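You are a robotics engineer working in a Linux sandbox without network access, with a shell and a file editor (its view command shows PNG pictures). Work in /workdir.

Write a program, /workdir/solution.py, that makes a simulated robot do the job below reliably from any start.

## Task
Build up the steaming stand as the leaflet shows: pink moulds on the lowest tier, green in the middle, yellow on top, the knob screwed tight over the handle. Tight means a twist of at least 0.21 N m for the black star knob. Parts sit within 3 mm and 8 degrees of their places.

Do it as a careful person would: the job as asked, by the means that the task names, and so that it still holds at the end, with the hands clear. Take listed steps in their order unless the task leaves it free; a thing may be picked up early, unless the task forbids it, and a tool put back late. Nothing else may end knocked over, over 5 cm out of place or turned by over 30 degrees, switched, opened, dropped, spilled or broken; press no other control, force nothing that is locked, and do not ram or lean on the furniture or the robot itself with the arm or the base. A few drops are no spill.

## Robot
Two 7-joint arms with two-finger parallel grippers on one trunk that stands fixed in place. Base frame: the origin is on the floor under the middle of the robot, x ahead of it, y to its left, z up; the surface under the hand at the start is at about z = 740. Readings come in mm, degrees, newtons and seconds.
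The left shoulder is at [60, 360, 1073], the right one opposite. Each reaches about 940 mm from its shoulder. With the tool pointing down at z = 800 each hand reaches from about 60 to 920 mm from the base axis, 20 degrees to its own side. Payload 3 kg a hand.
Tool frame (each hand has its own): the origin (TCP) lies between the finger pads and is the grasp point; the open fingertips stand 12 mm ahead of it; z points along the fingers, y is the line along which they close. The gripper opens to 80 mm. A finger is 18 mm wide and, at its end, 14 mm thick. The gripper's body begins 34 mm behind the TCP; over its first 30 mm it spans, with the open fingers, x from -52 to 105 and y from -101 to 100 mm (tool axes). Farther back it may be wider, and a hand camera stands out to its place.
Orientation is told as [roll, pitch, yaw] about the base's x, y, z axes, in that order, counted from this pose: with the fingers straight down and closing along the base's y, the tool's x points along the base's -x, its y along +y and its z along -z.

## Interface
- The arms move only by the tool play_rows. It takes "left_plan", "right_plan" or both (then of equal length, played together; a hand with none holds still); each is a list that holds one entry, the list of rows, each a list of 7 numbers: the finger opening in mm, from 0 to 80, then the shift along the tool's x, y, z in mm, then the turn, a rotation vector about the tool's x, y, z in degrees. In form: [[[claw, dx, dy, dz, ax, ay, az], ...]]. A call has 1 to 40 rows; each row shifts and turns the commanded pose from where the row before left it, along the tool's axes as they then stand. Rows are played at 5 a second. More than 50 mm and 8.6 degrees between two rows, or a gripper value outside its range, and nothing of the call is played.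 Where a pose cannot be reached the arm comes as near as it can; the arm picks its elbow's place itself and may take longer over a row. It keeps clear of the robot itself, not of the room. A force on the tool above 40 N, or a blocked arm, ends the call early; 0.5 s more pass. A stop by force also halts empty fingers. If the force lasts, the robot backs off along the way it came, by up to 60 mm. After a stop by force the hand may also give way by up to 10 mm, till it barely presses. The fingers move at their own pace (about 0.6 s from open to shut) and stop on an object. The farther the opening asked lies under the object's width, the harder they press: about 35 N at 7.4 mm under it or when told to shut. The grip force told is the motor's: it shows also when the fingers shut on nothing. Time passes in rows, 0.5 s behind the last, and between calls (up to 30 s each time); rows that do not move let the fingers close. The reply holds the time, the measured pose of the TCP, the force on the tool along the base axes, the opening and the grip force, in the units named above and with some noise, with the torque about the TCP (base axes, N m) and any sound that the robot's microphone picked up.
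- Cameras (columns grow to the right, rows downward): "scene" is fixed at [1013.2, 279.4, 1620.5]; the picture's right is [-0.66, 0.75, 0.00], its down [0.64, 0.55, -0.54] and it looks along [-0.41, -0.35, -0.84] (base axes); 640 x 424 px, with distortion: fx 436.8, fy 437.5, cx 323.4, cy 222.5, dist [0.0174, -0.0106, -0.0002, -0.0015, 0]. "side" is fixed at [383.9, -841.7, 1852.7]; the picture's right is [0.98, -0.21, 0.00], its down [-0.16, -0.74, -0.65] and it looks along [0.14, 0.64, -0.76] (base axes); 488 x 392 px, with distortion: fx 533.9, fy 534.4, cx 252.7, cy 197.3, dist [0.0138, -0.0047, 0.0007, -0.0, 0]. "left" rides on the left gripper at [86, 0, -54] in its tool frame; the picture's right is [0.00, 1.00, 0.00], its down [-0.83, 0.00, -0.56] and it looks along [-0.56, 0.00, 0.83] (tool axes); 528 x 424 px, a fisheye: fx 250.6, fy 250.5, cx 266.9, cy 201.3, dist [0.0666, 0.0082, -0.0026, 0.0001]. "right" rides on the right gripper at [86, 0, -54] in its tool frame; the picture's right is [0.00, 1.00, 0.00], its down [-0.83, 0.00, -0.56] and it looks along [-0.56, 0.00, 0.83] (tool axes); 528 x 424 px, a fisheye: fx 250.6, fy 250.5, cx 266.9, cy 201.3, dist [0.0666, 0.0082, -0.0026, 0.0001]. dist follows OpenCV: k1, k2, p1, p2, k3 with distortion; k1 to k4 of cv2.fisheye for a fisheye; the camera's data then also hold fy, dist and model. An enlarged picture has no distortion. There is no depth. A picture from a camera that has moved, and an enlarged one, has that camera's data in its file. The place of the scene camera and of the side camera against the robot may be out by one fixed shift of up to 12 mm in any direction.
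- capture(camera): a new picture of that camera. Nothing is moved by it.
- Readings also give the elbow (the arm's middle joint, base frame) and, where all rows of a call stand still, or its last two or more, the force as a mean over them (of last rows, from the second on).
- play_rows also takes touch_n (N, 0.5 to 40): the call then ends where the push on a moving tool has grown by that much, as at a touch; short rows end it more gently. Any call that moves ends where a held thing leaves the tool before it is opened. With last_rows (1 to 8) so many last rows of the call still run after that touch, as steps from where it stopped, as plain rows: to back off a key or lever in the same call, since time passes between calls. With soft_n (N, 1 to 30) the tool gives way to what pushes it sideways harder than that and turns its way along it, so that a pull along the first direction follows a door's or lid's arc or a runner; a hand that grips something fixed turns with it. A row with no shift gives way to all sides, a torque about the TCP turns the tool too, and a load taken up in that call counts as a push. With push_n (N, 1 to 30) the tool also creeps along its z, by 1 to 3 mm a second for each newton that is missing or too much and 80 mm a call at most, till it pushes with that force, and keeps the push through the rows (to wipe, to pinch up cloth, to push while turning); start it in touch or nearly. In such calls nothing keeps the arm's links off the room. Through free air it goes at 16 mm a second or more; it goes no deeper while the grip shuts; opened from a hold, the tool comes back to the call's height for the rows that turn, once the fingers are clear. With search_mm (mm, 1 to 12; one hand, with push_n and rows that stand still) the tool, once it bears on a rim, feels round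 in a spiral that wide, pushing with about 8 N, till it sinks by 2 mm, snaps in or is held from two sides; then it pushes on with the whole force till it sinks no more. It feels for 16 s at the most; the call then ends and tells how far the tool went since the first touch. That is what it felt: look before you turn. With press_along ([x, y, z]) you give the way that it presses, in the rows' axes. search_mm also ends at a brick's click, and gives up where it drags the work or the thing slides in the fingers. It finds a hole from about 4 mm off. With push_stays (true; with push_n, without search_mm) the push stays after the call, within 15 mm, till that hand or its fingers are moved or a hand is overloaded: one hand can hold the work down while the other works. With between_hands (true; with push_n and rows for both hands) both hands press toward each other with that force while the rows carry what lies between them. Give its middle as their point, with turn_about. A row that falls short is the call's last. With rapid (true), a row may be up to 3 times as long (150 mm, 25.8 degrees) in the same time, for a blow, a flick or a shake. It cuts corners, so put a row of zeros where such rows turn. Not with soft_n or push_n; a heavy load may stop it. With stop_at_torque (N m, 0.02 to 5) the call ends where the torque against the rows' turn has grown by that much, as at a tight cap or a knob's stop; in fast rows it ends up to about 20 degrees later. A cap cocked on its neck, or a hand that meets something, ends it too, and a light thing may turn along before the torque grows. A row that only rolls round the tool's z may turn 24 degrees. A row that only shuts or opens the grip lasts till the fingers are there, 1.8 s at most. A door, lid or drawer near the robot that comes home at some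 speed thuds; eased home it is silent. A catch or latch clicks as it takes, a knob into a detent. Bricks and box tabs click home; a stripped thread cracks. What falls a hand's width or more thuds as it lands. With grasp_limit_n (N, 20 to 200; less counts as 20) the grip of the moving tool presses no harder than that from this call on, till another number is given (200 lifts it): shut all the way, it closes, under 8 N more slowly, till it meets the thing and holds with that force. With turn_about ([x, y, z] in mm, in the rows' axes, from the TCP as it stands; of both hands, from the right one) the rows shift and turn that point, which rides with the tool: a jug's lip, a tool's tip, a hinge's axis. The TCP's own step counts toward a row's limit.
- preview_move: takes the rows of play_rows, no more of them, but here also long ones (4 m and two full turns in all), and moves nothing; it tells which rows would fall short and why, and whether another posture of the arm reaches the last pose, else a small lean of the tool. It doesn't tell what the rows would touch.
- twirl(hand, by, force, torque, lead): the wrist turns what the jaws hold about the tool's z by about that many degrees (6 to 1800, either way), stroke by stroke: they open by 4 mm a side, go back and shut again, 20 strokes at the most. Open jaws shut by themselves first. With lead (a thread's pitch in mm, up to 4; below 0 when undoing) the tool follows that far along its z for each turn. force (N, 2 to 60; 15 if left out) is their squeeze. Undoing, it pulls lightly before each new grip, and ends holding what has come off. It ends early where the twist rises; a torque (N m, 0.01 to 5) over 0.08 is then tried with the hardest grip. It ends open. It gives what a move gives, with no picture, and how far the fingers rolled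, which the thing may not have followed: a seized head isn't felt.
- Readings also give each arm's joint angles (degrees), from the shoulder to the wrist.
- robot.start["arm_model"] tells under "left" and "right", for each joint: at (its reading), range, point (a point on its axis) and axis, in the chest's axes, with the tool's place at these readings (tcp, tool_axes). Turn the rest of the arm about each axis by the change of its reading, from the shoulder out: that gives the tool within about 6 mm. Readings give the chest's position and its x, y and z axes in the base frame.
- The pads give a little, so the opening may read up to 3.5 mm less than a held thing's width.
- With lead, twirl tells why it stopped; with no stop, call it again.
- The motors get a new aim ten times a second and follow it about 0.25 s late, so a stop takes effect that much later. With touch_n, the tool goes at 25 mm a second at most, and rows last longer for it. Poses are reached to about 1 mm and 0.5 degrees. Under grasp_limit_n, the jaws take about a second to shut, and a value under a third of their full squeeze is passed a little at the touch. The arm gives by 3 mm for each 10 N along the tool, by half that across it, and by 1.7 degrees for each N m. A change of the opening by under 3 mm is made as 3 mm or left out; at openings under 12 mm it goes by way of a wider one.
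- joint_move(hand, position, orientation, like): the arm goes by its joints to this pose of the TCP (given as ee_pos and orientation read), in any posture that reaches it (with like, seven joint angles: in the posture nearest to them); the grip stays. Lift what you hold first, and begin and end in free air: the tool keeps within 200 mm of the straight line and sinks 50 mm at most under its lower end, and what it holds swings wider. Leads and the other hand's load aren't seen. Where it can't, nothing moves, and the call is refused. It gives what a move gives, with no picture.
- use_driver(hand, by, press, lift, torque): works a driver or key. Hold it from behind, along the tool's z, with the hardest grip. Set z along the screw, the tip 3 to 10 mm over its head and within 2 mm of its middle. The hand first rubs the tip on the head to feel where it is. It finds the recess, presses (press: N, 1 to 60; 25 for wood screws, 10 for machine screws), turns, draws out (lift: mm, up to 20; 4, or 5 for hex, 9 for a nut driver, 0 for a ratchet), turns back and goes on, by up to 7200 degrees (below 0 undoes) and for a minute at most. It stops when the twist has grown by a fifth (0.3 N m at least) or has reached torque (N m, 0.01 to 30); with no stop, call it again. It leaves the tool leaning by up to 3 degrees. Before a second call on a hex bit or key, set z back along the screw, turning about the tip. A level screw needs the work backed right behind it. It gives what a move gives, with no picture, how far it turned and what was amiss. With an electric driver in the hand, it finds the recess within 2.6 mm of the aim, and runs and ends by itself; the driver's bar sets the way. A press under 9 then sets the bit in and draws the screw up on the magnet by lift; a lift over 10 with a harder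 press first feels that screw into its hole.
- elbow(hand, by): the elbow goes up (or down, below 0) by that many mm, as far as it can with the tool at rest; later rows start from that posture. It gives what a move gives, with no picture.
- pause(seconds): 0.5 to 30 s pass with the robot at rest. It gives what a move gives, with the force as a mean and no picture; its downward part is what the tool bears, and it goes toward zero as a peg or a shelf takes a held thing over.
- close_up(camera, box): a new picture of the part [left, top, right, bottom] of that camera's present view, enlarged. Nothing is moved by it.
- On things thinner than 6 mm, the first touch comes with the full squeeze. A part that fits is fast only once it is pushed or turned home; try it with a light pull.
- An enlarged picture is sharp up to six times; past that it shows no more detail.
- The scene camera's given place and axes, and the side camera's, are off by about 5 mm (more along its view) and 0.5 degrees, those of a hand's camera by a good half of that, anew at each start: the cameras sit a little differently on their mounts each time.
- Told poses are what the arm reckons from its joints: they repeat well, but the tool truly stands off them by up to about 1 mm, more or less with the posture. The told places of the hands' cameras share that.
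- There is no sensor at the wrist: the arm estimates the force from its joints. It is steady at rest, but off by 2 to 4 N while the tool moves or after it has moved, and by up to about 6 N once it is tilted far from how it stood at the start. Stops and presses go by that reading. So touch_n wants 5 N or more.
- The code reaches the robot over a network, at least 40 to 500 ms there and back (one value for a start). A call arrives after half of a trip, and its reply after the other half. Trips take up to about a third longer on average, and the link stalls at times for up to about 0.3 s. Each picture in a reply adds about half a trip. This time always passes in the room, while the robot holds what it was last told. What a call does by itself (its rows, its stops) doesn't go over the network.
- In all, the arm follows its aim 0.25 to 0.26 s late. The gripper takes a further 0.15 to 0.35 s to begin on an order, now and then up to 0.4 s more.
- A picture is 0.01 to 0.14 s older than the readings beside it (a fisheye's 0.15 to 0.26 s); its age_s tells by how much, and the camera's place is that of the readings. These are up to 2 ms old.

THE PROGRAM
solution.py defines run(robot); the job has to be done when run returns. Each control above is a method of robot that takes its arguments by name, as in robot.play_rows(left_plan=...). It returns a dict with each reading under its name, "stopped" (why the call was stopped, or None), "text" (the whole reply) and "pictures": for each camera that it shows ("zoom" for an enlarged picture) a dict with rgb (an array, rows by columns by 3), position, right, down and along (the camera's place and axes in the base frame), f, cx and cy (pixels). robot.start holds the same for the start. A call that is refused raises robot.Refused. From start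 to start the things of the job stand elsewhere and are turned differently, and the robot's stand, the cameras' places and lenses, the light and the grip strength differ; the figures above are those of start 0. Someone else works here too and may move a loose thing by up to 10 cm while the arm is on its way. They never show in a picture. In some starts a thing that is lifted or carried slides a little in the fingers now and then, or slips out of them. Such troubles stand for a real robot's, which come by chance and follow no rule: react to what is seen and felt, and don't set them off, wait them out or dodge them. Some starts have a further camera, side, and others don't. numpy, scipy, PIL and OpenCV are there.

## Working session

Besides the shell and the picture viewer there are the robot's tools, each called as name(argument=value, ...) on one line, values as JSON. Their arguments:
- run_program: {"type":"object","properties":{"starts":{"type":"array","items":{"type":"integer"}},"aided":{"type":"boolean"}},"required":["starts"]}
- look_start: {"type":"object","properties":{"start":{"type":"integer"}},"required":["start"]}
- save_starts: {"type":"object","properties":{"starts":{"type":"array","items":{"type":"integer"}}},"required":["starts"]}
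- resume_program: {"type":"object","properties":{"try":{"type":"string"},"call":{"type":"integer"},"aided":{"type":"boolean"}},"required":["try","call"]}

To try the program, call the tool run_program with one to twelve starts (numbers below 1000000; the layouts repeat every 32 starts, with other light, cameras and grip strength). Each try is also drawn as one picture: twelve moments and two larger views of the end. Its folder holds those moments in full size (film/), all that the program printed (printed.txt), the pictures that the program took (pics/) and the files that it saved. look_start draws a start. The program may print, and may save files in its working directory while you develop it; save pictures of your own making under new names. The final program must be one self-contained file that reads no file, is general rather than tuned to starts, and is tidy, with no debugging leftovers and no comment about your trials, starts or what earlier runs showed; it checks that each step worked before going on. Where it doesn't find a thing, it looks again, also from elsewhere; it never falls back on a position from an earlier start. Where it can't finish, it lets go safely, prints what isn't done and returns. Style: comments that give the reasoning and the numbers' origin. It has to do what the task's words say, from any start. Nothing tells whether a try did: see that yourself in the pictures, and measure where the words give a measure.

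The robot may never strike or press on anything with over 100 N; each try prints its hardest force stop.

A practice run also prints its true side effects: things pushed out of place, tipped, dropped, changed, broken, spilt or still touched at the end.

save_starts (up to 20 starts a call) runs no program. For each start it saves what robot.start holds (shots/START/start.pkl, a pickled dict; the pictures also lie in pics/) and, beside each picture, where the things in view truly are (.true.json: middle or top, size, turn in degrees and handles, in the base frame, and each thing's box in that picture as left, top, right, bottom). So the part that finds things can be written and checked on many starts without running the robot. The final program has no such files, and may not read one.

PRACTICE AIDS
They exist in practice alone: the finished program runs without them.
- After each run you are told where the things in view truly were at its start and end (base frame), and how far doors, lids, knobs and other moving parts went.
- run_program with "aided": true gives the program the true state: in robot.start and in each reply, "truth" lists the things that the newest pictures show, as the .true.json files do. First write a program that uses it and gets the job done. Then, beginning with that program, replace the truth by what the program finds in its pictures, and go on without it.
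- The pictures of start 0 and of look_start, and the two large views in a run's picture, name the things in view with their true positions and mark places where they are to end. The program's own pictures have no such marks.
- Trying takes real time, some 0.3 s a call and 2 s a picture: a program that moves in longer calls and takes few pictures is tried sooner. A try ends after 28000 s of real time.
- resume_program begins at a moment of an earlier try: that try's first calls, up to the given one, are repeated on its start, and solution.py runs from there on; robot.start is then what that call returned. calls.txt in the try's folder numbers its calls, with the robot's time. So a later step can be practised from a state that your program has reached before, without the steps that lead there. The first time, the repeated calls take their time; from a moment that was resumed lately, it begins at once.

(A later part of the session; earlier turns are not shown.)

```bash
cd /workdir; wc -l dev/src/*.py; cat dev/src/20_motion.py
```

```text
   120 dev/src/10_parts.py
   366 dev/src/20_motion.py
   538 dev/src/30_vision.py
   853 dev/src/40_job.py
  1877 total


# ---------------------------------------------------------------------------------------------
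# The hand and the arm. A pose is [x, y, z, yaw, tilt]: yaw is the bearing of the tool's x (the
# camera's side), counted on through full turns; tilt leans the fingertips toward that bearing,
# so that the camera rises. The fingers always close along a level line.
# ---------------------------------------------------------------------------------------------
def tool_axes(pose):
    yaw, tilt = np.radians(pose[..., 3]), np.radians(pose[..., 4])
    c, s, ct, st = np.cos(yaw), np.sin(yaw), np.cos(tilt), np.sin(tilt)
    return np.stack([np.stack([c * ct, s * ct, st], -1), np.stack([s, -c, 0 * c], -1),
                     np.stack([c * st, s * st, -ct], -1)], -1)


def raised(pose, height):
    return pose + np.array([0, 0, height, 0, 0])


def still(count):
    return np.zeros((count, 6))


def rolls(angle, step=22.5):
    """The rows that roll the tool about its z, clockwise as seen from behind it."""
    count = int(abs(angle) / step) + 1
    return np.tile([0, 0, 0, 0, 0, angle / count], (count, 1))


def hand_boxes(opening):
    """The hand as boxes in tool axes, each [lowest corner, highest corner]."""
    half = opening / 2
    boxes = [[(-20, -101, -50), (20, 101, -34)],    # face of the palm
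             [(-26, -101, -112), (26, 101, -50)],   # rest of the palm
             [(-52, -20, -84), (-26, 20, -46)],     # box on its back
             [(76, -15, -88), (110, 15, -48)],      # camera
             [(26, -10, -98), (80, 10, -70)],       # its bracket
             [(-28, -92, -160), (28, 92, -112)]]    # the last link's grip
    # A finger is 14 mm thick at the pad and flares to 25 mm at the palm.
    for width, thick, back, front in ((9, 14, -6, 12), (10, 20, -18, -6), (12, 26, -34, -18)):
        boxes.append([(-width, half, back), (width, half + thick, front)])
        boxes.append([(-width, -half - thick, back), (width, -half, front)])
    return np.array(boxes, float)


def hand_skin(opening):
    """Points on the hand's boxes, so close together that the post cannot pass between them."""
    skin = []
    for low, high in hand_boxes(opening):
        spacing = np.where(high - low > 100, 13.0, 17.0)
        ticks = [np.linspace(a, b, int(np.ceil((b - a) / s)) + 1) for a, b, s in zip(low, high, spacing)]
        grid = np.stack(np.meshgrid(*ticks), -1).reshape(-1, 3)
        skin.append(grid[((grid == low) | (grid == high)).any(1)])
    return np.vstack(skin)


class Linkage:
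    """The arm's kinematics, for many postures at once."""

    def __init__(self, model, chest):
        self.home = np.array(model["at"])
        self.range = np.array(model["range"])
        self.pivots = np.array(model["point"]) + chest
        self.spins = np.array(model["axis"]) / np.linalg.norm(model["axis"], axis=1, keepdims=True)
        self.tcp = np.array(model["tcp"]) + chest
        self.inward = -np.sign(self.pivots[0, 1] * self.spins[5, 1])
        self.axes = Rotation.from_matrix(np.array(model["tool_axes"]).T).as_matrix()

    def forward(self, joints):
        rotation, shift = np.tile(np.eye(3), (len(joints), 1, 1)), np.zeros((len(joints), 3))
        pivots, spins = [], []
        for pivot, spin, angle in zip(self.pivots, self.spins, np.radians(joints - self.home).T):
            pivots.append(rotation @ pivot + shift)
            spins.append(rotation @ spin)
            cross = np.cross(np.eye(3), spin)
            rotation = rotation @ (np.eye(3) + np.sin(angle)[:, None, None] * cross
                                   + (1 - np.cos(angle))[:, None, None] * (cross @ cross))
            shift = pivots[-1] - rotation @ pivot
        return rotation @ self.tcp + shift, rotation @ self.axes, np.stack(pivots, 1), np.stack(spins, 1)

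    def step(self, joints, poses):
        """One step toward the poses with the least joint motion, which is how the arm itself moves."""
        tcp, axes, pivots, spins = self.forward(joints)
        jacobian = np.concatenate([np.cross(spins, tcp[:, None] - pivots) / 1000, spins], 2)
        twist = np.cross(axes, tool_axes(poses), axis=1).sum(2) / 2
        error = np.c_[(poses[:, :3] - tcp) / 1000, twist]
        weights = np.linalg.solve(jacobian.transpose(0, 2, 1) @ jacobian + 1e-4 * np.eye(6), error[..., None])
        return joints + np.degrees(jacobian @ weights)[..., 0].clip(-40, 40)

    def follow(self, joints, paths):
        """The postures along each path of poses, and each path's least distance to a joint's limit."""
        joints = np.tile(joints, (len(paths), 1))
        postures, slack = [], np.full(len(paths), np.inf)
        for poses in paths.transpose(1, 0, 2):
            joints = self.step(self.step(joints, poses), poses)
            postures.append(joints)
            room = np.minimum(joints - self.range[:, 0], self.range[:, 1] - joints).min(1)
            # The elbow is straight at 27 degrees, where the arm stalls; at a wrist bend of 0 the
            # forearm would have to spin.
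            slack = np.minimum.reduce([slack, room, joints[:, 3] - 35, joints[:, 5] + 3])
        missed = np.linalg.norm(self.forward(joints)[0] - paths[:, -1, :3], axis=1) > 3
        return np.stack(postures, 1), np.where(missed, -np.inf, slack)

    def balls(self, joints):
        """The wrist and the forearm as balls: middles and radii, with 10 mm to spare."""
        tcp, axes, pivots, spins = self.forward(joints)
        elbow, wrist, across = pivots[:, 3], pivots[:, 5], spins[:, 5]
        balls = [(tcp - back * axes[:, :, 2], radius) for back, radius in ((140, 46), (175, 54), (215, 58))]
        # The forearm meets the wrist in a bow that reaches 125 mm toward the robot's middle.
        bow = ((0, 0, 60), (0, 40, 58), (0, 80, 58), (0.15, 85, 54), (0.3, 85, 54), (0.45, 55, 65),
               (0.6, 15, 75), (0.8, 0, 75), (1, 0, 80))
        balls += [(wrist + share * (elbow - wrist) + side * self.inward * across, radius)
                  for share, side, radius in bow]
        return np.stack([middle for middle, _ in balls], 1), np.array([radius for _, radius in balls], float)


def clearance(points, radii, cylinders):
    """For each set of balls, the least gap to the cylinders, taken as solid down to the table."""
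    points, gap = points.astype(np.float32), np.full(len(points), np.inf)
    for x, y, radius, _, top in cylinders.astype(np.float32):
        out = np.sqrt((points[..., 0] - x) ** 2 + (points[..., 1] - y) ** 2) - radius
        up = points[..., 2] - top
        distance = np.sqrt(out.clip(0) ** 2 + up.clip(0) ** 2) + np.maximum(out, up).clip(None, 0)
        gap = np.minimum(gap, (distance - radii).min(1))
    return gap


def apart(these, those):
    """The least gap between two sets of cylinders, as seen from above."""
    return (np.linalg.norm(these[:, None, :2] - those[:, :2], axis=2) - these[:, None, 2] - those[:, 2]).min()


class Blocked(Exception):
    """A step did not go as planned; the parts have to be looked at anew."""


class Hand:
    """One arm: where it is, how it moves, and what its camera sees."""
    MARGIN = 3.0   # least gap between the hand and a part
    SLACK = 6.0    # least distance to a joint's limit, twice the error of the predicted posture

    def __init__(self, robot, side):
        self.robot, self.side = robot, side
        self.sign = 1.0 if side == "left" else -1.0
        self.arm = Linkage(robot.start["arm_model"][side], np.array(robot.start["chest position"]))
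        self.claw = 80.0
        self.held = None          # the held part, in tool axes
        self.mount = np.zeros(6)  # how the camera truly sits, against its told place
        self.bias = 0.0           # by how much the arm tells its place too high
        self.read(robot.start)
        self.home = self.pose.copy()
        self.lens = robot.start["pictures"][side]
        self.eye = self.axes.T @ (self.lens["position"] - self.pose[:3])
        self.eye_axes = self.axes.T @ np.stack([self.lens[k] for k in ("right", "down", "along")], 1)
        # Most of the first picture's upper half is bare table.
        self.brown = np.median(chroma(self.lens["rgb"])[30:260, 90:-90], axis=(0, 1))
        self.rest = np.array([380.0, 500.0 * self.sign, 1050.0, 180.0, 0.0])

    def read(self, reply):
        self.joints = np.array(reply[f"{self.side}_joint angles"])
        self.width = reply[f"{self.side}_gripper_width"]
        self.force = np.array(reply[f"{self.side}_force"])
        self.twist = reply[f"{self.side}_moment"][2]
        turned = Rotation.from_euler("xyz", reply[f"{self.side}_orientation"], degrees=True)
        self.axes = turned.as_matrix() @ np.diag([-1.0, 1.0, -1.0])
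        # The last joint tells in which full turn the yaw lies.
        about = 180 + self.arm.spins[6, 2] * (self.joints[6] - self.arm.home[6])
        yaw = np.degrees(np.arctan2(self.axes[0, 1], -self.axes[1, 1]))
        tilt = np.degrees(np.arctan2(self.axes[2, 0], -self.axes[2, 2]))
        self.pose = np.r_[reply[f"{self.side}_ee_pos"], about + wrap(yaw - about), tilt]
        self.pose[2] -= self.bias

    def play(self, rows, **options):
        """Plays the rows; returns why they were stopped, or None."""
        for first in range(0, len(rows), 40):
            plan = [[self.claw, *map(float, row)] for row in rows[first:first + 40]]
            reply = self.robot.play_rows(**{f"{self.side}_plan": [plan]}, **options)
            self.read(reply)
            # No part is thinner than 17 mm.
            if self.held and ("left the tool" in (reply["stopped"] or "") or self.width < 10):
                name, self.held = self.held.name, None
                raise Blocked(f"the {name} slipped out of the fingers")
            if reply["stopped"]:
                return reply["stopped"]
        return None

    def move(self, *goals, step=45.0, **options):
        """Goes straight from pose to pose. A still row at each keeps the corners sharp; more let the arm settle."""
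        poses = [self.pose]
        for goal in goals:
            change = goal - poses[-1]
            count = max(np.linalg.norm(change[:3]) / step, np.hypot(*change[3:]) / 8, 0.1)
            poses += [*np.linspace(poses[-1], goal, int(np.ceil(count)) + 1)[1:], goal]
        poses = np.array(poses)
        axes = tool_axes(poses)
        axes[0] = self.axes
        back = axes[:-1].transpose(0, 2, 1)
        shifts = (back @ np.diff(poses[:, :3], axis=0)[..., None])[..., 0]
        turns = Rotation.from_matrix(back @ axes[1:]).as_rotvec(degrees=True)
        return self.play(np.vstack([np.c_[shifts, turns], still(3)]), **options)

    def rub(self, radius):
        """Slides the held part once round a small circle on what it rests on; 1.2 mm of give press with 4 N."""
        middle = raised(self.pose, -1.2)
        ring = middle + np.pad(circle(radius, 0, 12), ((0, 0), (0, 2)))
        self.move(*ring, ring[0], middle)

    def ease(self):
        """Ends a push, which would otherwise plunge the hand as soon as the fingers open."""
        self.play(still(6), push_n=1, press_along=self.down)

    @property
    def down(self):
        return [float(-x) for x in self.axes[2]]

    def mean_twist(self, **options):
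        """The torque against 16 degrees of clockwise roll. One reading is off by 0.1 N m, anew after each move."""
        readings = []
        for _ in range(8):
            self.play(rolls(2), **options)
            readings.append(self.twist)
        return np.mean(readings)

    def twirl(self, angle):
        """Runs the knob along its thread, down for a positive angle; returns how far the fingers rolled."""
        # A hard grip would drag the loose stand about with every waver of the wrist.
        reply = self.robot.twirl(hand=self.side, by=float(angle), force=3, lead=float(np.copysign(PITCH, angle)))
        self.read(reply)
        self.claw = self.width
        log("twirl", self.width, {k: v for k, v in reply.items() if not k.startswith(("left", "right", "chest", "text", "pict", "truth"))})
        return abs(reply.get("fingers rolled", angle))

    def reset(self):
        """Goes to rest by the joints, which undoes how the posture creeps with each loop that the hand makes."""
        posture = self.arm.follow(self.arm.home, np.linspace(self.home, self.rest, 13)[None, 1:])[0][0, -1]
        if np.abs(posture - self.joints).max() > 20:
            self.move(np.r_[self.pose[:2], self.rest[2], self.pose[3:]])
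            self.read(self.robot.joint_move(hand=self.side, position=self.rest[:3].tolist(), orientation=[0, 0, 0],
                                            like=posture.tolist()))

    def roll_room(self):
        """How far the last joint can turn the upright tool: clockwise and counter-clockwise, from above."""
        room = np.abs(self.arm.range[6] - self.joints[6])
        return room if self.arm.spins[6, 2] > 0 else room[::-1]

    def grip(self, opening):
        self.claw = float(opening)
        self.play(still(1))
        self.play(still(1))

    def carried(self, pose=None):
        """The held part in the base frame, now or with the hand at that pose."""
        at, axes = (self.pose[:3], self.axes) if pose is None else (pose[:3], tool_axes(pose))
        return self.held.moved(at + axes @ self.held.at, axes @ self.held.axes)

    def hold(self, thing):
        self.held = thing.moved(self.axes.T @ (thing.at - self.pose[:3]), self.axes.T @ thing.axes)

    def poses_for(self, held, place, period):
        """The poses that bring a part, held so, upright to that place, in any of its turns by period."""
        tilt = np.degrees(np.arctan2(held.axes[0, 2], -held.axes[2, 2]))
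        twist = held.moved(axes=tool_axes(np.array([0, 0, 0, 0, tilt])) @ held.axes).yaw
        yaws = place.yaw - twist + period * np.arange(-720 // period, 900 // period)
        yaws = yaws[np.abs(yaws - (180 - 75 * self.sign)) <= 200]  # the last joint's range, and the arm's swing
        poses = np.c_[np.zeros((len(yaws), 3)), yaws, np.full(len(yaws), tilt)]
        poses[:, :3] = place.at - tool_axes(poses) @ held.at
        return poses

    def nearest(self, poses):
        return poses[np.abs(poses[:, 3] - self.pose[3]).argmin()]

    def gaps(self, poses, postures, skin, obstacles):
        """The least gap of hand and arm to the obstacles, for each pose."""
        points = poses[:, None, :3] + skin @ tool_axes(poses).transpose(0, 2, 1)
        balls, radii = self.arm.balls(postures)
        low, high = points.min((0, 1)), points.max((0, 1))
        beside = np.maximum(low[:2] - obstacles[:, :2], obstacles[:, :2] - high[:2]).clip(0)
        near = (np.hypot(*beside.T) < obstacles[:, 2] + 20) & (obstacles[:, 4] > low[2] - 20)
        return np.minimum.reduce([clearance(points, 0.0, obstacles[near]), clearance(balls, radii, obstacles),
                                  (balls[..., 2] - radii).min(1) - TABLE,
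                                  points[:, skin[:, 2] < -20, 2].min(1) - TABLE])

    def yaws(self, step=15.0):
        """The yaws that the last joint's range allows, give or take the arm's own bearing."""
        return 180 - self.sign * np.arange(-120, 271, step)

    def rate(self, poses, opening, obstacles):
        """A mark for each pose, higher with more room around the hand and in the joints; -inf if unfit."""
        paths = np.linspace(self.home, poses, 13, axis=1)[:, 1:]
        postures, slack = self.arm.follow(self.arm.home, paths)
        marks, fit = np.full(len(poses), -np.inf), slack > self.SLACK + 2
        if fit.any():
            # The fingertips are meant to come close to what the part stands on.
            tips = (poses[:, 2] - 12 * np.cos(np.radians(poses[:, 4])) - 9 * abs(np.sin(np.radians(poses[:, 4])))).min()
            gap = self.gaps(poses[fit], postures[fit, -1], hand_skin(opening), obstacles[obstacles[:, 4] > tips + 2])
            marks[fit] = np.where(gap > self.MARGIN, gap.clip(None, 12) + 0.4 * slack[fit].clip(None, 25), -np.inf)
        return marks

    def route(self, goal, then, obstacles):
        """A free way to the goal, as up, across and down, from which the arm can go on to `then`; or None."""
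        skin = hand_skin(max(self.width, self.claw))
        if self.held:
            outline = [circle(r, z, 12, (x, y)) for x, y, r, z, _ in SOLIDS[self.held.kind]]
            skin = np.vstack([skin, self.held.points(np.vstack(outline))])
        lowest = min(self.pose[2], goal[2])
        heights = np.unique(np.r_[lowest, max(self.pose[2], goal[2]), np.arange(810, 1081, 30)].clip(lowest))
        # A long turn may need the arm to draw in on the way, and an empty hand to stand up.
        height, inward = (a.ravel() for a in np.meshgrid(heights, (0.0, 0.15, 0.3, 0.45)))
        ways = np.tile([self.pose, (self.pose + goal) / 2, goal], (len(height), 1, 1))
        ways[:, 1, :2] += inward[:, None] * (self.arm.pivots[0, :2] - ways[:, 1, :2])
        ways[:, 1, 4] *= 1 if self.held else 1 - 2 * inward
        ways[..., 2] = np.maximum(ways[..., 2], height[:, None])
        change = np.abs(np.diff(ways, axis=1))
        count = int(max(np.linalg.norm(change[..., :2], axis=2).max() / 20, change[..., 3:].max() / 8)) + 2
        across = np.concatenate([np.linspace(ways[:, k], ways[:, k + 1], count, axis=1) for k in (0, 1)], 1)
        paths = np.concatenate([np.linspace(self.pose, ways[:, 0], 6, axis=1), across,
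                                np.linspace(ways[:, 2], goal, 6, axis=1),
                                np.tile(np.linspace(goal, then, 4), (len(ways), 1, 1))], 1)
        postures, slack = self.arm.follow(self.joints, paths)
        least = min(self.SLACK, self.arm.follow(self.joints, self.pose[None, None])[1][0] - 2)
        # Low and straight is best, as long as the joints have room.
        for k in np.argsort(0.02 * height + 12 * inward - slack.clip(None, 22)):
            if slack[k] > least:
                gaps = self.gaps(across[k], postures[k, 6:-10], skin, obstacles)
                # On the way 15 mm are kept; near its ends no more than the ends themselves leave.
                edge = np.minimum(np.arange(len(gaps)), np.arange(len(gaps))[::-1])
                if (gaps > np.where(edge < 2, self.MARGIN, 15.0)).all():
                    straight = abs(ways[k, 1] - ways[k, [0, 2]].mean(0)).max() < 1
                    return [*ways[k, ::2 if straight else 1], goal]
        return None

    def travel(self, way):
        stopped = self.move(*[pose for pose, last in zip(way, [self.pose] + way) if np.abs(pose - last).max() > 0.05])
        if stopped:
            raise Blocked(f"the {self.side} arm was stopped on its way: {stopped}")

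    def go(self, poses, marks, obstacles, then=None):
        """Travels to the best of the marked poses that has a free way; False if none has."""
        for k in np.argsort(-marks)[:20]:
            way = np.isfinite(marks[k]) and self.route(poses[k], (poses if then is None else then)[k], obstacles)
            if way:
                self.travel(way)
                return True
        return False

    def face(self, point, distance, obstacles, yaw, tilt, sight):
        """Brings the camera to look at the point from that distance, with about that yaw and tilt.

        sight is the angle between the tool's z and the line of sight.
        """
        poses = np.array([[0, 0, 0, y, t] for t in (-15, 0, 15, 25, 35, 45) for y in self.yaws()], float)
        poses[:, :3] = point - tool_axes(poses) @ (self.eye + turn(y=-sight) @ (0, 0, distance))
        marks = self.rate(poses, 80, obstacles) - 0.15 * abs(poses[:, 3] - yaw) - 0.4 * abs(poses[:, 4] - tilt)
        return self.go(poses, marks, obstacles)

    def look(self, points=None):
        """A picture of the hand's camera; with points, an enlarged one of the part that holds them."""
        if points is None:
            return View(self.robot.capture(camera=self.side)["pictures"][self.side], self)
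        lens = View(self.lens, self)
        lens.told = self.pose[:3] + self.axes @ self.eye, self.axes @ self.eye_axes
        pixels = lens.project(points)
        middle, half = (pixels.min(0) + pixels.max(0)) / 2, max(np.ptp(pixels, axis=0).max() / 2 + 6, 44)
        size = np.array(lens.rgb.shape[1::-1])
        low = (middle - half).clip(0, size - 40)
        box = [*map(int, low), *map(int, (middle + half).clip(low + 40, size))]
        return View(self.robot.close_up(camera=self.side, box=box)["pictures"]["zoom"], self)
```

```bash
cd /workdir; sed -n 1,420p dev/src/40_job.py
```

```text
# ---------------------------------------------------------------------------------------------
# The job.
# ---------------------------------------------------------------------------------------------
@dataclass
class Grasp:
    """How a kind of part is taken."""
    width: float        # between the pads
    opening: float      # of the fingers while they come and go
    floor: float        # height on the part that the fingertips stay above
    tilts: dict         # the tilts to choose from, each with what it costs against the best
    twists: tuple       # turns of the part against the hand
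    period: float       # turn after which the part may be taken the same way again
    seat_period: float  # and after which it fits its place again
    windows: tuple = ()       # points on the held part through which the stud can be seen
    rough_twists: tuple = ()  # further turns, which the shutting fingers undo in part


GRASPS = {
    # Leaning away from the post gives the hand room there, and the arm a longer reach.
    "mould": Grasp(2 * MOULD_R, 64, MOULD_FOOT + 2.5, {35: 0, 25: 1, 45: 2, 53: 4, 12: 6, 0: 7}, (0,), 10, 10),
    # At about 50 degrees the post rises between the palm and the camera, so that a tier can be
    # carried all the way down it.
    "tier": Grasp(2 * HUB_R, 40, HUB_H - 22, {50: 0, 53: 0.5, 35: 2, 10: 2}, tuple(range(0, 90, 10)), 90, 90,
                  np.c_[RINGS, np.zeros(4)]),
    "handle": Grasp(2 * HANDLE_R, 56, 2.5, {35: 0, 25: 1, 12: 2, 0: 2, 45: 3}, (0, -12, 12), 180, 90,
                    [(x, y, 0) for x in (-40, 40) for y in (-27, 27)], (-30, 30, -45, 45)),
    # The wrist can only screw about the tool's z, so the knob goes on with the hand upright.
    # With a lobe toward each pad the knob lies firmest between them.
    "knob": Grasp(1.9 * KNOB_R, 46, 8.0, {0: 0}, (0,), 45, 15, circle(70, 0, 72)),
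    "post": Grasp(POST, 46, POST_TOP - 11, {0: 0}, (0,), 90, 90),
}
HOVER = 55.0  # above a grip: the fingertips then clear everything on the table
TOUCH = 7.0   # the force reading wanders by up to 4 N on the move
# A loose tier that is knocked, or forced over, can throw its moulds out of their rings. So parts
# come down the last 3 mm at 3 mm a second, and are let go just as they lie in their places.
LANDING, GENTLE = 3.0, 0.6
# The stand is loose. Pressed on the table with 15 N it takes 0.45 N m before it turns along, which
# also keeps the thread from harm; from 25 N on the pads would slide down the knob.
PUSH = dict(push_n=15, push_stays=True)
TIGHT = 0.26  # N m: the 0.21 that is asked for, and the 0.05 that its measurement may be off
ASIDE = 42.0  # how far the stand may be set aside; 5 cm would count as out of place
PATIENCE = 6  # setbacks in a row before the job is given up
ATTEMPTS = 96  # in all: three for each part, and as many again to take parts off and put them back
TILTS = (-25, -12, 0, 12, 25, 35, 45, 53)  # beyond these, camera or palm would touch the table


def grips(kind, rough=False):
    """The ways to hold such a part: the part in tool axes, and the cost of each way.

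    Rough ways only serve to move it about on the table: with any tilt, askew, or 7 mm short of
    the pads' middle, which lengthens the arm's reach by as much.
    """
    grasp, ways = GRASPS[kind], []
    for tilt, cost in ({20: 2, 35: 2, 48: 2, **grasp.tilts} if rough else grasp.tilts).items():
        axes = tool_axes(np.array([0, 0, 0, 0, tilt]))
        # The part's axis runs through the pads' middle, 3 mm ahead of the TCP; their lowest
        # corner lies 9 mm from there along both x and z.
        height = grasp.floor + 9 * (abs(axes[2, 0]) + abs(axes[2, 2]))
        for twist in grasp.twists + grasp.rough_twists * rough:
            for short in (0, 7) if rough and tilt > 40 else (0,):
                held = Thing(kind, (0, 0, 3) + axes.T @ (short, 0, -height), axes.T @ turn(z=twist))
                ways.append((held, cost + 0.5 * short + 0.05 * abs(twist) * (kind == "handle")))
    return ways


class Job:
    def __init__(self, robot):
        self.robot = robot
        self.hands = [Hand(robot, "right"), Hand(robot, "left")]
        # The post with its foot, its fixed tier, then each part as it is put on. Until the stand
        # is found, they are kept at the origin.
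        self.stand = [Thing("post", np.array([0, 0, TABLE])), Thing("tier", np.array([0, 0, TABLE + LOWEST_TIER]))]
        self.loose = []     # the parts that lie about
        self.span = None    # of the parts on the table: least y, greatest y, greatest x
        self.aside = 0.0    # the shift by which the stand has been set aside
        self.tried = []     # the grips that were chosen since a part last went on: side and held part
        self.setbacks = 0   # since then
        self.thread = 0.0   # degrees that the knob on the post has still to turn before it bears
        self.tight = False

    # ----- What is known of the table -----

    def needed(self):
        """How many of each part are still off the stand."""
        return Counter(LEAFLET) - Counter(thing.key for thing in self.stand[2:])

    def missing(self):
        return self.needed() - Counter(thing.key for thing in self.loose)

    def in_order(self):
        """Whether no part is on the stand without all those that the leaflet puts on before it."""
        return [thing.key for thing in self.stand[2:]] == LEAFLET[:len(self.stand) - 2]

    def forget(self, thing):
        (self.loose if thing in self.loose else self.stand).remove(thing)

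    def from_post(self, thing):
        return np.hypot(*(thing.at - self.stand[0].at)[:2])

    def others(self, *but):
        return [thing for thing in self.stand + self.loose if thing not in but]

    def obstacles(self, *but):
        rows = [thing.cylinders() for thing in self.others(*but)]
        if self.span is None:  # until the table is surveyed, anything low may be anywhere
            return np.vstack(rows + [[600, 0, 2000, TABLE, TABLE + 70]])
        # Other people's things stand around the parts' patch; a cylinder this wide acts as a wall.
        right, left, far, wide = *self.span, 1e4
        return np.vstack(rows + [[600, right - 110 - wide, wide, TABLE, TABLE + 40],
                                 [600, left + 85 + wide, wide, TABLE, TABLE + 70],
                                 [far + 90 + wide, 0, wide, TABLE, TABLE + 120]])

    def top(self):
        """The highest tier so far, with the moulds in it."""
        first = max(k for k, thing in enumerate(self.stand) if thing.kind == "tier")
        return [thing for thing in self.stand[first:] if thing.kind in ("tier", "mould")]

    def follow(self, part, seen):
        """Moves the stand to where one of its parts is now seen."""
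        pivot, shift, angle = part.at, (seen.at - part.at) * (1, 1, 0), wrap(seen.yaw - part.yaw)
        # Only the fixed tier tells the post's turn well: a loose one has 7 degrees of play on it,
        # and the post's own top is too small. Their small turns are not passed on.
        if part is self.stand[1] or np.linalg.norm(shift) > 5 or abs(angle) > 7:
            turning = self.stand
        else:
            turning = self.top() if part.kind == "tier" else []
        for thing in self.stand:
            moved, = shifted([thing], pivot, shift, turn(z=angle * (thing in turning)))
            thing.at, thing.axes = moved.at, moved.axes

    # ----- Looking -----

    def use(self, hand):
        """Clears the way for this hand by sending the other to rest."""
        for other in self.hands:
            if other is not hand and np.linalg.norm(other.pose[:3] - other.rest[:3]) > 20:
                self.park(other)

    def park(self, hand):
        if not hand.go(hand.rest[None], np.zeros(1), self.obstacles()):
            hand.reset()

    def face(self, hand, point, distance=330, yaw=None, tilt=25, sight=25):
        """Turns the hand's camera on the point. A sight of 25 degrees is the middle of what the fingers leave free."""
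        self.use(hand)
        yaw = hand.pose[3] if yaw is None else yaw
        return hand.face(np.array(point, float), distance, self.obstacles(), yaw, tilt, sight)

    def around(self, point, distance, reach):
        """The shapes within reach of the point, seen from four sides; on the stand, from low enough to see under a tier."""
        tilt = -15 if point[2] > TABLE + 40 else 0
        hands = sorted(self.hands, key=lambda hand: 0.5 * np.linalg.norm(hand.pose[:2] - point[:2]) - hand.sign * point[1])
        for hand in hands:
            yaws, views = 180 - hand.sign * np.array([-45, 45, 135, 225]), []
            for yaw in yaws[::1 if abs(yaws[0] - hand.pose[3]) < 135 else -1]:
                if self.face(hand, point, distance, yaw, tilt, sight=48):
                    views.append(hand.look(point + reach * np.vstack([np.eye(3), -np.eye(3)])))
            if len(views) > 2:
                return Shapes(views, point, reach)
        raise Blocked("neither camera can be brought to look from all sides")

    def locate(self, point, colour):
        """The mould of that colour that lies near the point, however it lies; or None."""
        return self.around(point, 250, 80).search(colour, self.others())

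    def views(self, near=None):
        """Pictures of the table from above, one place after another; with near, the nearest first."""
        places = [(820, -170), (480, -190), (480, 170), (820, 170), (650, 300), (400, 0), (650, -350), (860, 0),
                  (650, 0), (330, -300), (330, 300), (820, -380), (820, 330)]
        if near is not None:
            places = sorted([tuple(near[:2])] + places, key=lambda place: np.linalg.norm(place - near[:2]))
        # Each further search looks from a little elsewhere, and from another side.
        aside = turn(z=137 * self.setbacks) @ (50 * (self.setbacks > 1), 0, 0)
        for x, y in places:
            for hand in sorted(self.hands, key=lambda hand: -hand.sign * y):
                yaw = 180 - hand.sign * np.interp(x, (500, 750), (30, 190)) + aside[1]
                if self.face(hand, aside + (x, y, TABLE), yaw=yaw):
                    yield hand.look()
                    break

    def review(self, view):
        """Brings up to date what is known of the loose parts in this picture."""
        for thing in [thing for thing in self.loose if not thing.astray]:
            others, ray = self.others(thing), view.eye - thing.at
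            if np.hypot(*ray[:2]) < ray[2] and view.shows(view.outline([thing])[0], others).mean() > 0.9:
                found = find_near(view, thing, 8, others)
                if found:
                    thing.at, thing.axes = found.at, found.axes
                elif tinted(view, thing, others) < 0.5:
                    self.loose.remove(thing)
        threaded = next((key for key in self.needed() if key[0] != "mould"), None)
        if self.setbacks and threaded in self.missing():
            self.recount(view, self.seats(*threaded)[0])
        for (kind, colour), count in self.missing().items():
            self.loose += spot(view, kind, colour, count, self.others(), self.setbacks > 0)

    def recount(self, view, seat):
        """Looks whether the next part for the post is on it already, where a step that went wrong may have left it."""
        ray = view.eye - seat.at
        if np.hypot(*ray[:2]) > 0.8 * ray[2]:
            return
        view = view.hand.look(np.vstack([circle(95, self.top()[0].at[2], 12, seat.at),
                                         self.stand[0].points([[0, 0, STUD_TOP + 30]])]))
        # A tier or the handle may also hang on the post's shoulder, the knob anywhere on its thread.
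        for height in (0, 4, THREAD) if seat.kind == "knob" else (0, TABLE + POST_TOP - seat.at[2]):
            found = find_near(view, seat.moved(seat.at + (0, 0, height)), 4, self.others())
            if found and self.from_post(found) < 2.8:
                (self.stand if seat.kind == "knob" or not height else self.loose).append(found)
                return

    def survey(self, near=None):
        """Looks about until every part that is off the stand is known."""
        decoys = []
        for view in self.views(near):
            self.review(view)
            # A mould that has fallen may lie on its side or on its head.
            for colour in COLOURS if self.setbacks else ():
                for middle in patches(view, colour, TABLE + 20, 24, 0.3, self.others() + decoys,
                                      self.missing()["mould", colour]):
                    found = self.locate(middle, colour)
                    (self.loose if found else decoys).append(found or lying(colour, middle, (0, 0, 1)))
            if not self.missing():
                break
        rows = np.vstack([thing.at for thing in self.others()])
        span = rows[:, 1].min(), rows[:, 1].max(), rows[:, 0].max()
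        self.span = span if self.span is None else (min(span[0], self.span[0]), *np.maximum(span, self.span)[1:])

    def fit_stand(self, view, top, others=()):
        """Fits the top tier with its moulds. These have a millimetre of play, and a loose tier rocks."""
        rock = 0 if self.top()[0] is self.stand[1] else 2
        found = fit(view, top, (4, 4, 0, rock, rock, 4), others, play=1.2)
        if found.match < SURE["stand"] and len(top) > 1:
            # With moulds out of their places, the steel between them still tells; a little less surely.
            bare = fit(view, top[:1], (4, 4, 0, rock, rock, 4), [*others, *top[1:]], play=1.2)
            if bare.match - 0.1 > found.match:
                return Fit(bare.things + top[1:], bare.match - 0.1, found.sight)
        return found

    def see_stand(self, view, more=()):
        """Finds the top tier close to where it was last seen, behind the further things that may hide it."""
        top = self.top()
        for reach, turns in ((0, [0]), (12, range(-24, 25, 4))):
            found = self.fit_stand(view, sweep(view, top, reach, turns), self.others(*top) + list(more))
            if found.sight > 0.15 and found.match > SURE["stand"]:
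                return self.follow(top[0], found.thing)
        raise Blocked("the stand is no longer where it was seen")

    def search_stand(self, view):
        """Looks for the stand anywhere in the picture; False if it is not there."""
        top, best = self.top(), Fit([])
        for middle in patches(view, None, (TABLE + top[0].at[2]) / 2, 60, 0.4, [], 4):
            guess = shifted(top, top[0].at, (middle - top[0].at) * (1, 1, 0), np.eye(3))
            found = self.fit_stand(view, sweep(view, guess, 60, range(-44, 45, 4)))
            best = max(best, found, key=lambda each: each.match * each.sight)
        if best.match < 0.45:
            return False
        # Shifted by one ring, half of the outline still fits; so most of it has to be in sight.
        found = self.fit_stand(view.hand.look(circle(100, top[0].at[2] + 10, 12, best.thing.at)), best.things)
        if found.sight < 0.65 or found.match < SURE["stand"]:
            return False
        self.follow(top[0], found.thing)
        return True

    def find_stand(self):
        if not any(map(self.search_stand, self.views(self.stand[0].at if self.stand[0].at[0] else None))):
            raise Blocked("the stand cannot be found")

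    def inspect(self):
        """Finds anew which moulds sit in their rings, and how others lie near the stand; False if any has left."""
        middle = np.r_[self.stand[0].at[:2], max(self.top()[0].at[2] - 20, TABLE + 30)]
        shapes = self.around(middle, 310, 135)
        self.see_stand(shapes.views[-1])
        self.loose = [thing for thing in self.loose if not thing.astray or self.from_post(thing) > 100]
        tiers, count = dict(zip(COLOURS, [part for part in self.stand if part.kind == "tier"])), len(self.stand)
        for colour in COLOURS[::-1]:  # from the top down, as each tier hides part of the next
            for at in tiers[colour].points(SEATS) if colour in tiers else ():
                self.stand = [part for part in self.stand if part.colour != colour or np.linalg.norm(part.at - at) > 30]
                seat = Thing("mould", at, colour=colour)
                if shapes.seated(seat, self.others()):
                    self.stand.insert(self.stand.index(tiers[colour]) + 1, seat)
            while self.missing()["mould", colour] and (found := shapes.search(colour, self.others())):
                self.loose.append(found)
        return len(self.stand) >= count

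    def calibrate(self, hand):
        """Finds how the hand's camera truly sits, by viewing the lowest tier from all sides."""
        for _ in range(3):
            sightings = []
            for yaw, tilt, distance in ((10, 0, 270), (100, 25, 330), (200, 0, 270), (200, 45, 250)):
                tier = self.stand[1]
                if not self.face(hand, tier.at, distance, 180 - hand.sign * yaw, tilt):
                    continue
                view = hand.look(circle(95, tier.at[2], 12, tier.at))
                found = fit(view, sweep(view, [tier], 16, (-4, 0, 4)), (3, 3, 8, 1, 1, 3), self.stand[:1])
                if found.match < SURE["tier"]:
                    self.find_stand()
                    break
                sightings.append((view, found))
            if len(sightings) >= 3:
                mount, bias, discord = solve_mount(sightings, TABLE + LOWEST_TIER)
                if discord < 1.0:  # more means that the stand was moved between the views
                    hand.mount, hand.bias = mount, bias
                    hand.pose[2] -= bias
                    return
        raise Blocked(f"the {hand.side} camera cannot be calibrated")

    # ----- Choosing -----

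    def varied(self, marks):
        """With each setback, poses that are marked a little worse get more of a chance."""
        return marks + np.random.default_rng(self.setbacks).normal(0, 0.7 * self.setbacks, len(marks))

    def best_marks(self, hand, ways, place, period, obstacles):
        """For each way to hold a part, the mark of the best pose that has it at that place."""
        sets = [hand.poses_for(held, place, period) for held, _ in ways]
        marks = hand.rate(np.vstack(sets), GRASPS[place.kind].opening, obstacles)
        return np.array([m.max(initial=-np.inf) for m in np.split(marks, np.cumsum([len(s) for s in sets])[:-1])])

    def best_hand(self, thing, ways, obstacles):
        """The hand that can best take the thing in one of those ways, and its mark."""
        marks = [self.best_marks(hand, ways, thing, GRASPS[thing.kind].period, obstacles).max() for hand in self.hands]
        return self.hands[np.argmax(marks)], max(marks)

    def options(self, things, seats, ways):
        """The marks for taking each thing to each seat, by [thing, seat, hand, way to hold it]."""
        grasp = GRASPS[things[0].kind]
        takes = np.array([[self.best_marks(hand, ways, thing, grasp.period, self.obstacles(thing))
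                           for hand in self.hands] for thing in things])[:, None]
        puts = np.array([[self.best_marks(hand, ways, seat, grasp.seat_period, self.obstacles())
                          for hand in self.hands] for seat in seats])[None]
        # After a setback the same hand with the same tilt is a worse bet.
        tries = np.array([[sum(side == hand.side and np.allclose(old.axes[:, 2], held.axes[:, 2])
                               for side, old in self.tried) for held, _ in ways] for hand in self.hands])
        return np.minimum(takes, puts) + 0.2 * (takes + puts) - [cost for _, cost in ways] - 3 * tries

    def choose(self, things, seats, rough=False):
        """The next thing, seat, hand and grip, such that the other things can still reach the other seats."""
        if not seats:
            return None
        ways = grips(things[0].kind, rough)
        marks = self.options(things, seats, ways)
        best = marks.max((2, 3)).clip(-100)
        pairs = [pair for pair in zip(*linear_sum_assignment(-best))
                 if best[pair] > -100 and (rough or self.balances(seats[pair[1]]))]
        if not pairs:
            return None
        # The hardest pair goes first, while the tier is still empty around its seat.
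        pair = min(pairs, key=lambda pair: best[pair])
        hand, way = np.unravel_index(marks[pair].argmax(), marks[pair].shape)
        return things[pair[0]], seats[pair[1]], self.hands[hand], ways[way][0]

    def balances(self, seat):
        """A loose tier tips under one mould, or two side by side; so its second goes opposite the first."""
        tier, *moulds = self.top()
        return tier is self.stand[1] or len(moulds) != 1 or np.linalg.norm(seat.at - moulds[0].at) > 100

    def free_places(self, thing):
        """Places on the table with room for the thing and the fingers, the roomiest near the middle first."""
        grid = level_grid((360, -300), (760, 300), TABLE, 20).reshape(-1, 3)
        size = np.abs(thing.cylinders()[:, :2] - thing.at[:2]).max() * 1.42 + thing.cylinders()[:, 2].max()
        room = clearance(grid[:, None], size, self.obstacles(thing))
        room = np.minimum(room, np.linalg.norm(grid - self.stand[0].at, axis=1) - 190)  # room for the palm
        marks = np.where(room > 12, room.clip(None, 60) - 0.08 * np.linalg.norm(grid[:, :2] - (540, 0), axis=1), -np.inf)
        places = []
        while len(places) < 5 and np.isfinite(marks.max()):
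            places.append(Thing(thing.kind, grid[marks.argmax()], colour=thing.colour))
            marks[np.linalg.norm(grid - places[-1].at, axis=1) < 70] = -np.inf
        return places

    def seats(self, kind, colour):
        """The places on the stand where the next part of that kind may go."""
        post, (tier, *moulds) = self.stand[0], self.top()
        if kind == "mould":
            seats = [Thing(kind, at, colour=colour) for at in tier.points(SEATS)]
            return [seat for seat in seats if not overlaps(seat, moulds + self.loose)]
        height = tier.at[2] + HUB_H + HANDLE_H * (kind == "knob")
        return [Thing(kind, np.r_[post.at[:2], height], post.axes)]

    # ----- Taking and putting down -----

    def approach(self, hand, held, place, period, height, *but):
        """Travels to that height above the best pose that has the held part at that place."""
        poses = hand.poses_for(held, place, period)
        marks = hand.rate(poses, GRASPS[place.kind].opening, self.obstacles(*but))
        marks = self.varied(marks - 0.01 * np.abs(poses[:, 3] - hand.pose[3]))
        if not hand.go(raised(poses, height), marks, self.obstacles(), poses):
            raise Blocked(f"the {hand.side} arm finds no way with the {place.name}")

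    def pick(self, hand, thing, held):
        grasp = GRASPS[thing.kind]
        self.tried.append((hand.side, held))
        self.use(hand)
        hand.claw = grasp.opening
        self.approach(hand, held, thing, grasp.period, HOVER, thing)
        reach = np.abs(OUTLINES[thing.kind][:, :2]).max() + 14
        view = hand.look(np.vstack([circle(reach, z, 12, thing.at) for z in (thing.at[2], thing.at[2] + 26)]))
        found = find_near(view, thing, 12, self.others(thing))
        if not found:
            self.forget(thing)
            raise Blocked(f"the {thing.name} is no longer where it was seen")
        thing.at, thing.axes = found.at, found.axes
        pose = hand.nearest(hand.poses_for(held, thing, grasp.period))
        self.clasp(hand, thing, pose, grasp.width - 4.5)  # the pads give by up to 3.5 mm
        self.forget(thing)
        hand.hold(thing)
        hand.held.at[1] = 0  # the fingers have centred it

    def clasp(self, hand, thing, pose, narrowest):
        """Goes down to that pose and shuts the fingers on the thing."""
        hand.move(raised(pose, HOVER - 15))
        if hand.move(pose, touch_n=TOUCH):
            raise Blocked(f"the fingers met something on their way down to the {thing.name}")
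        hand.grip(0)
        if not narrowest < hand.width < GRASPS[thing.kind].width + 4:
            raise Blocked(f"the fingers shut to {hand.width:.0f} mm, not on the {thing.name}")

    def see_held(self, hand, view=None):
        """Measures how the part sits in the fingers, in which it may have slid or swung."""
```

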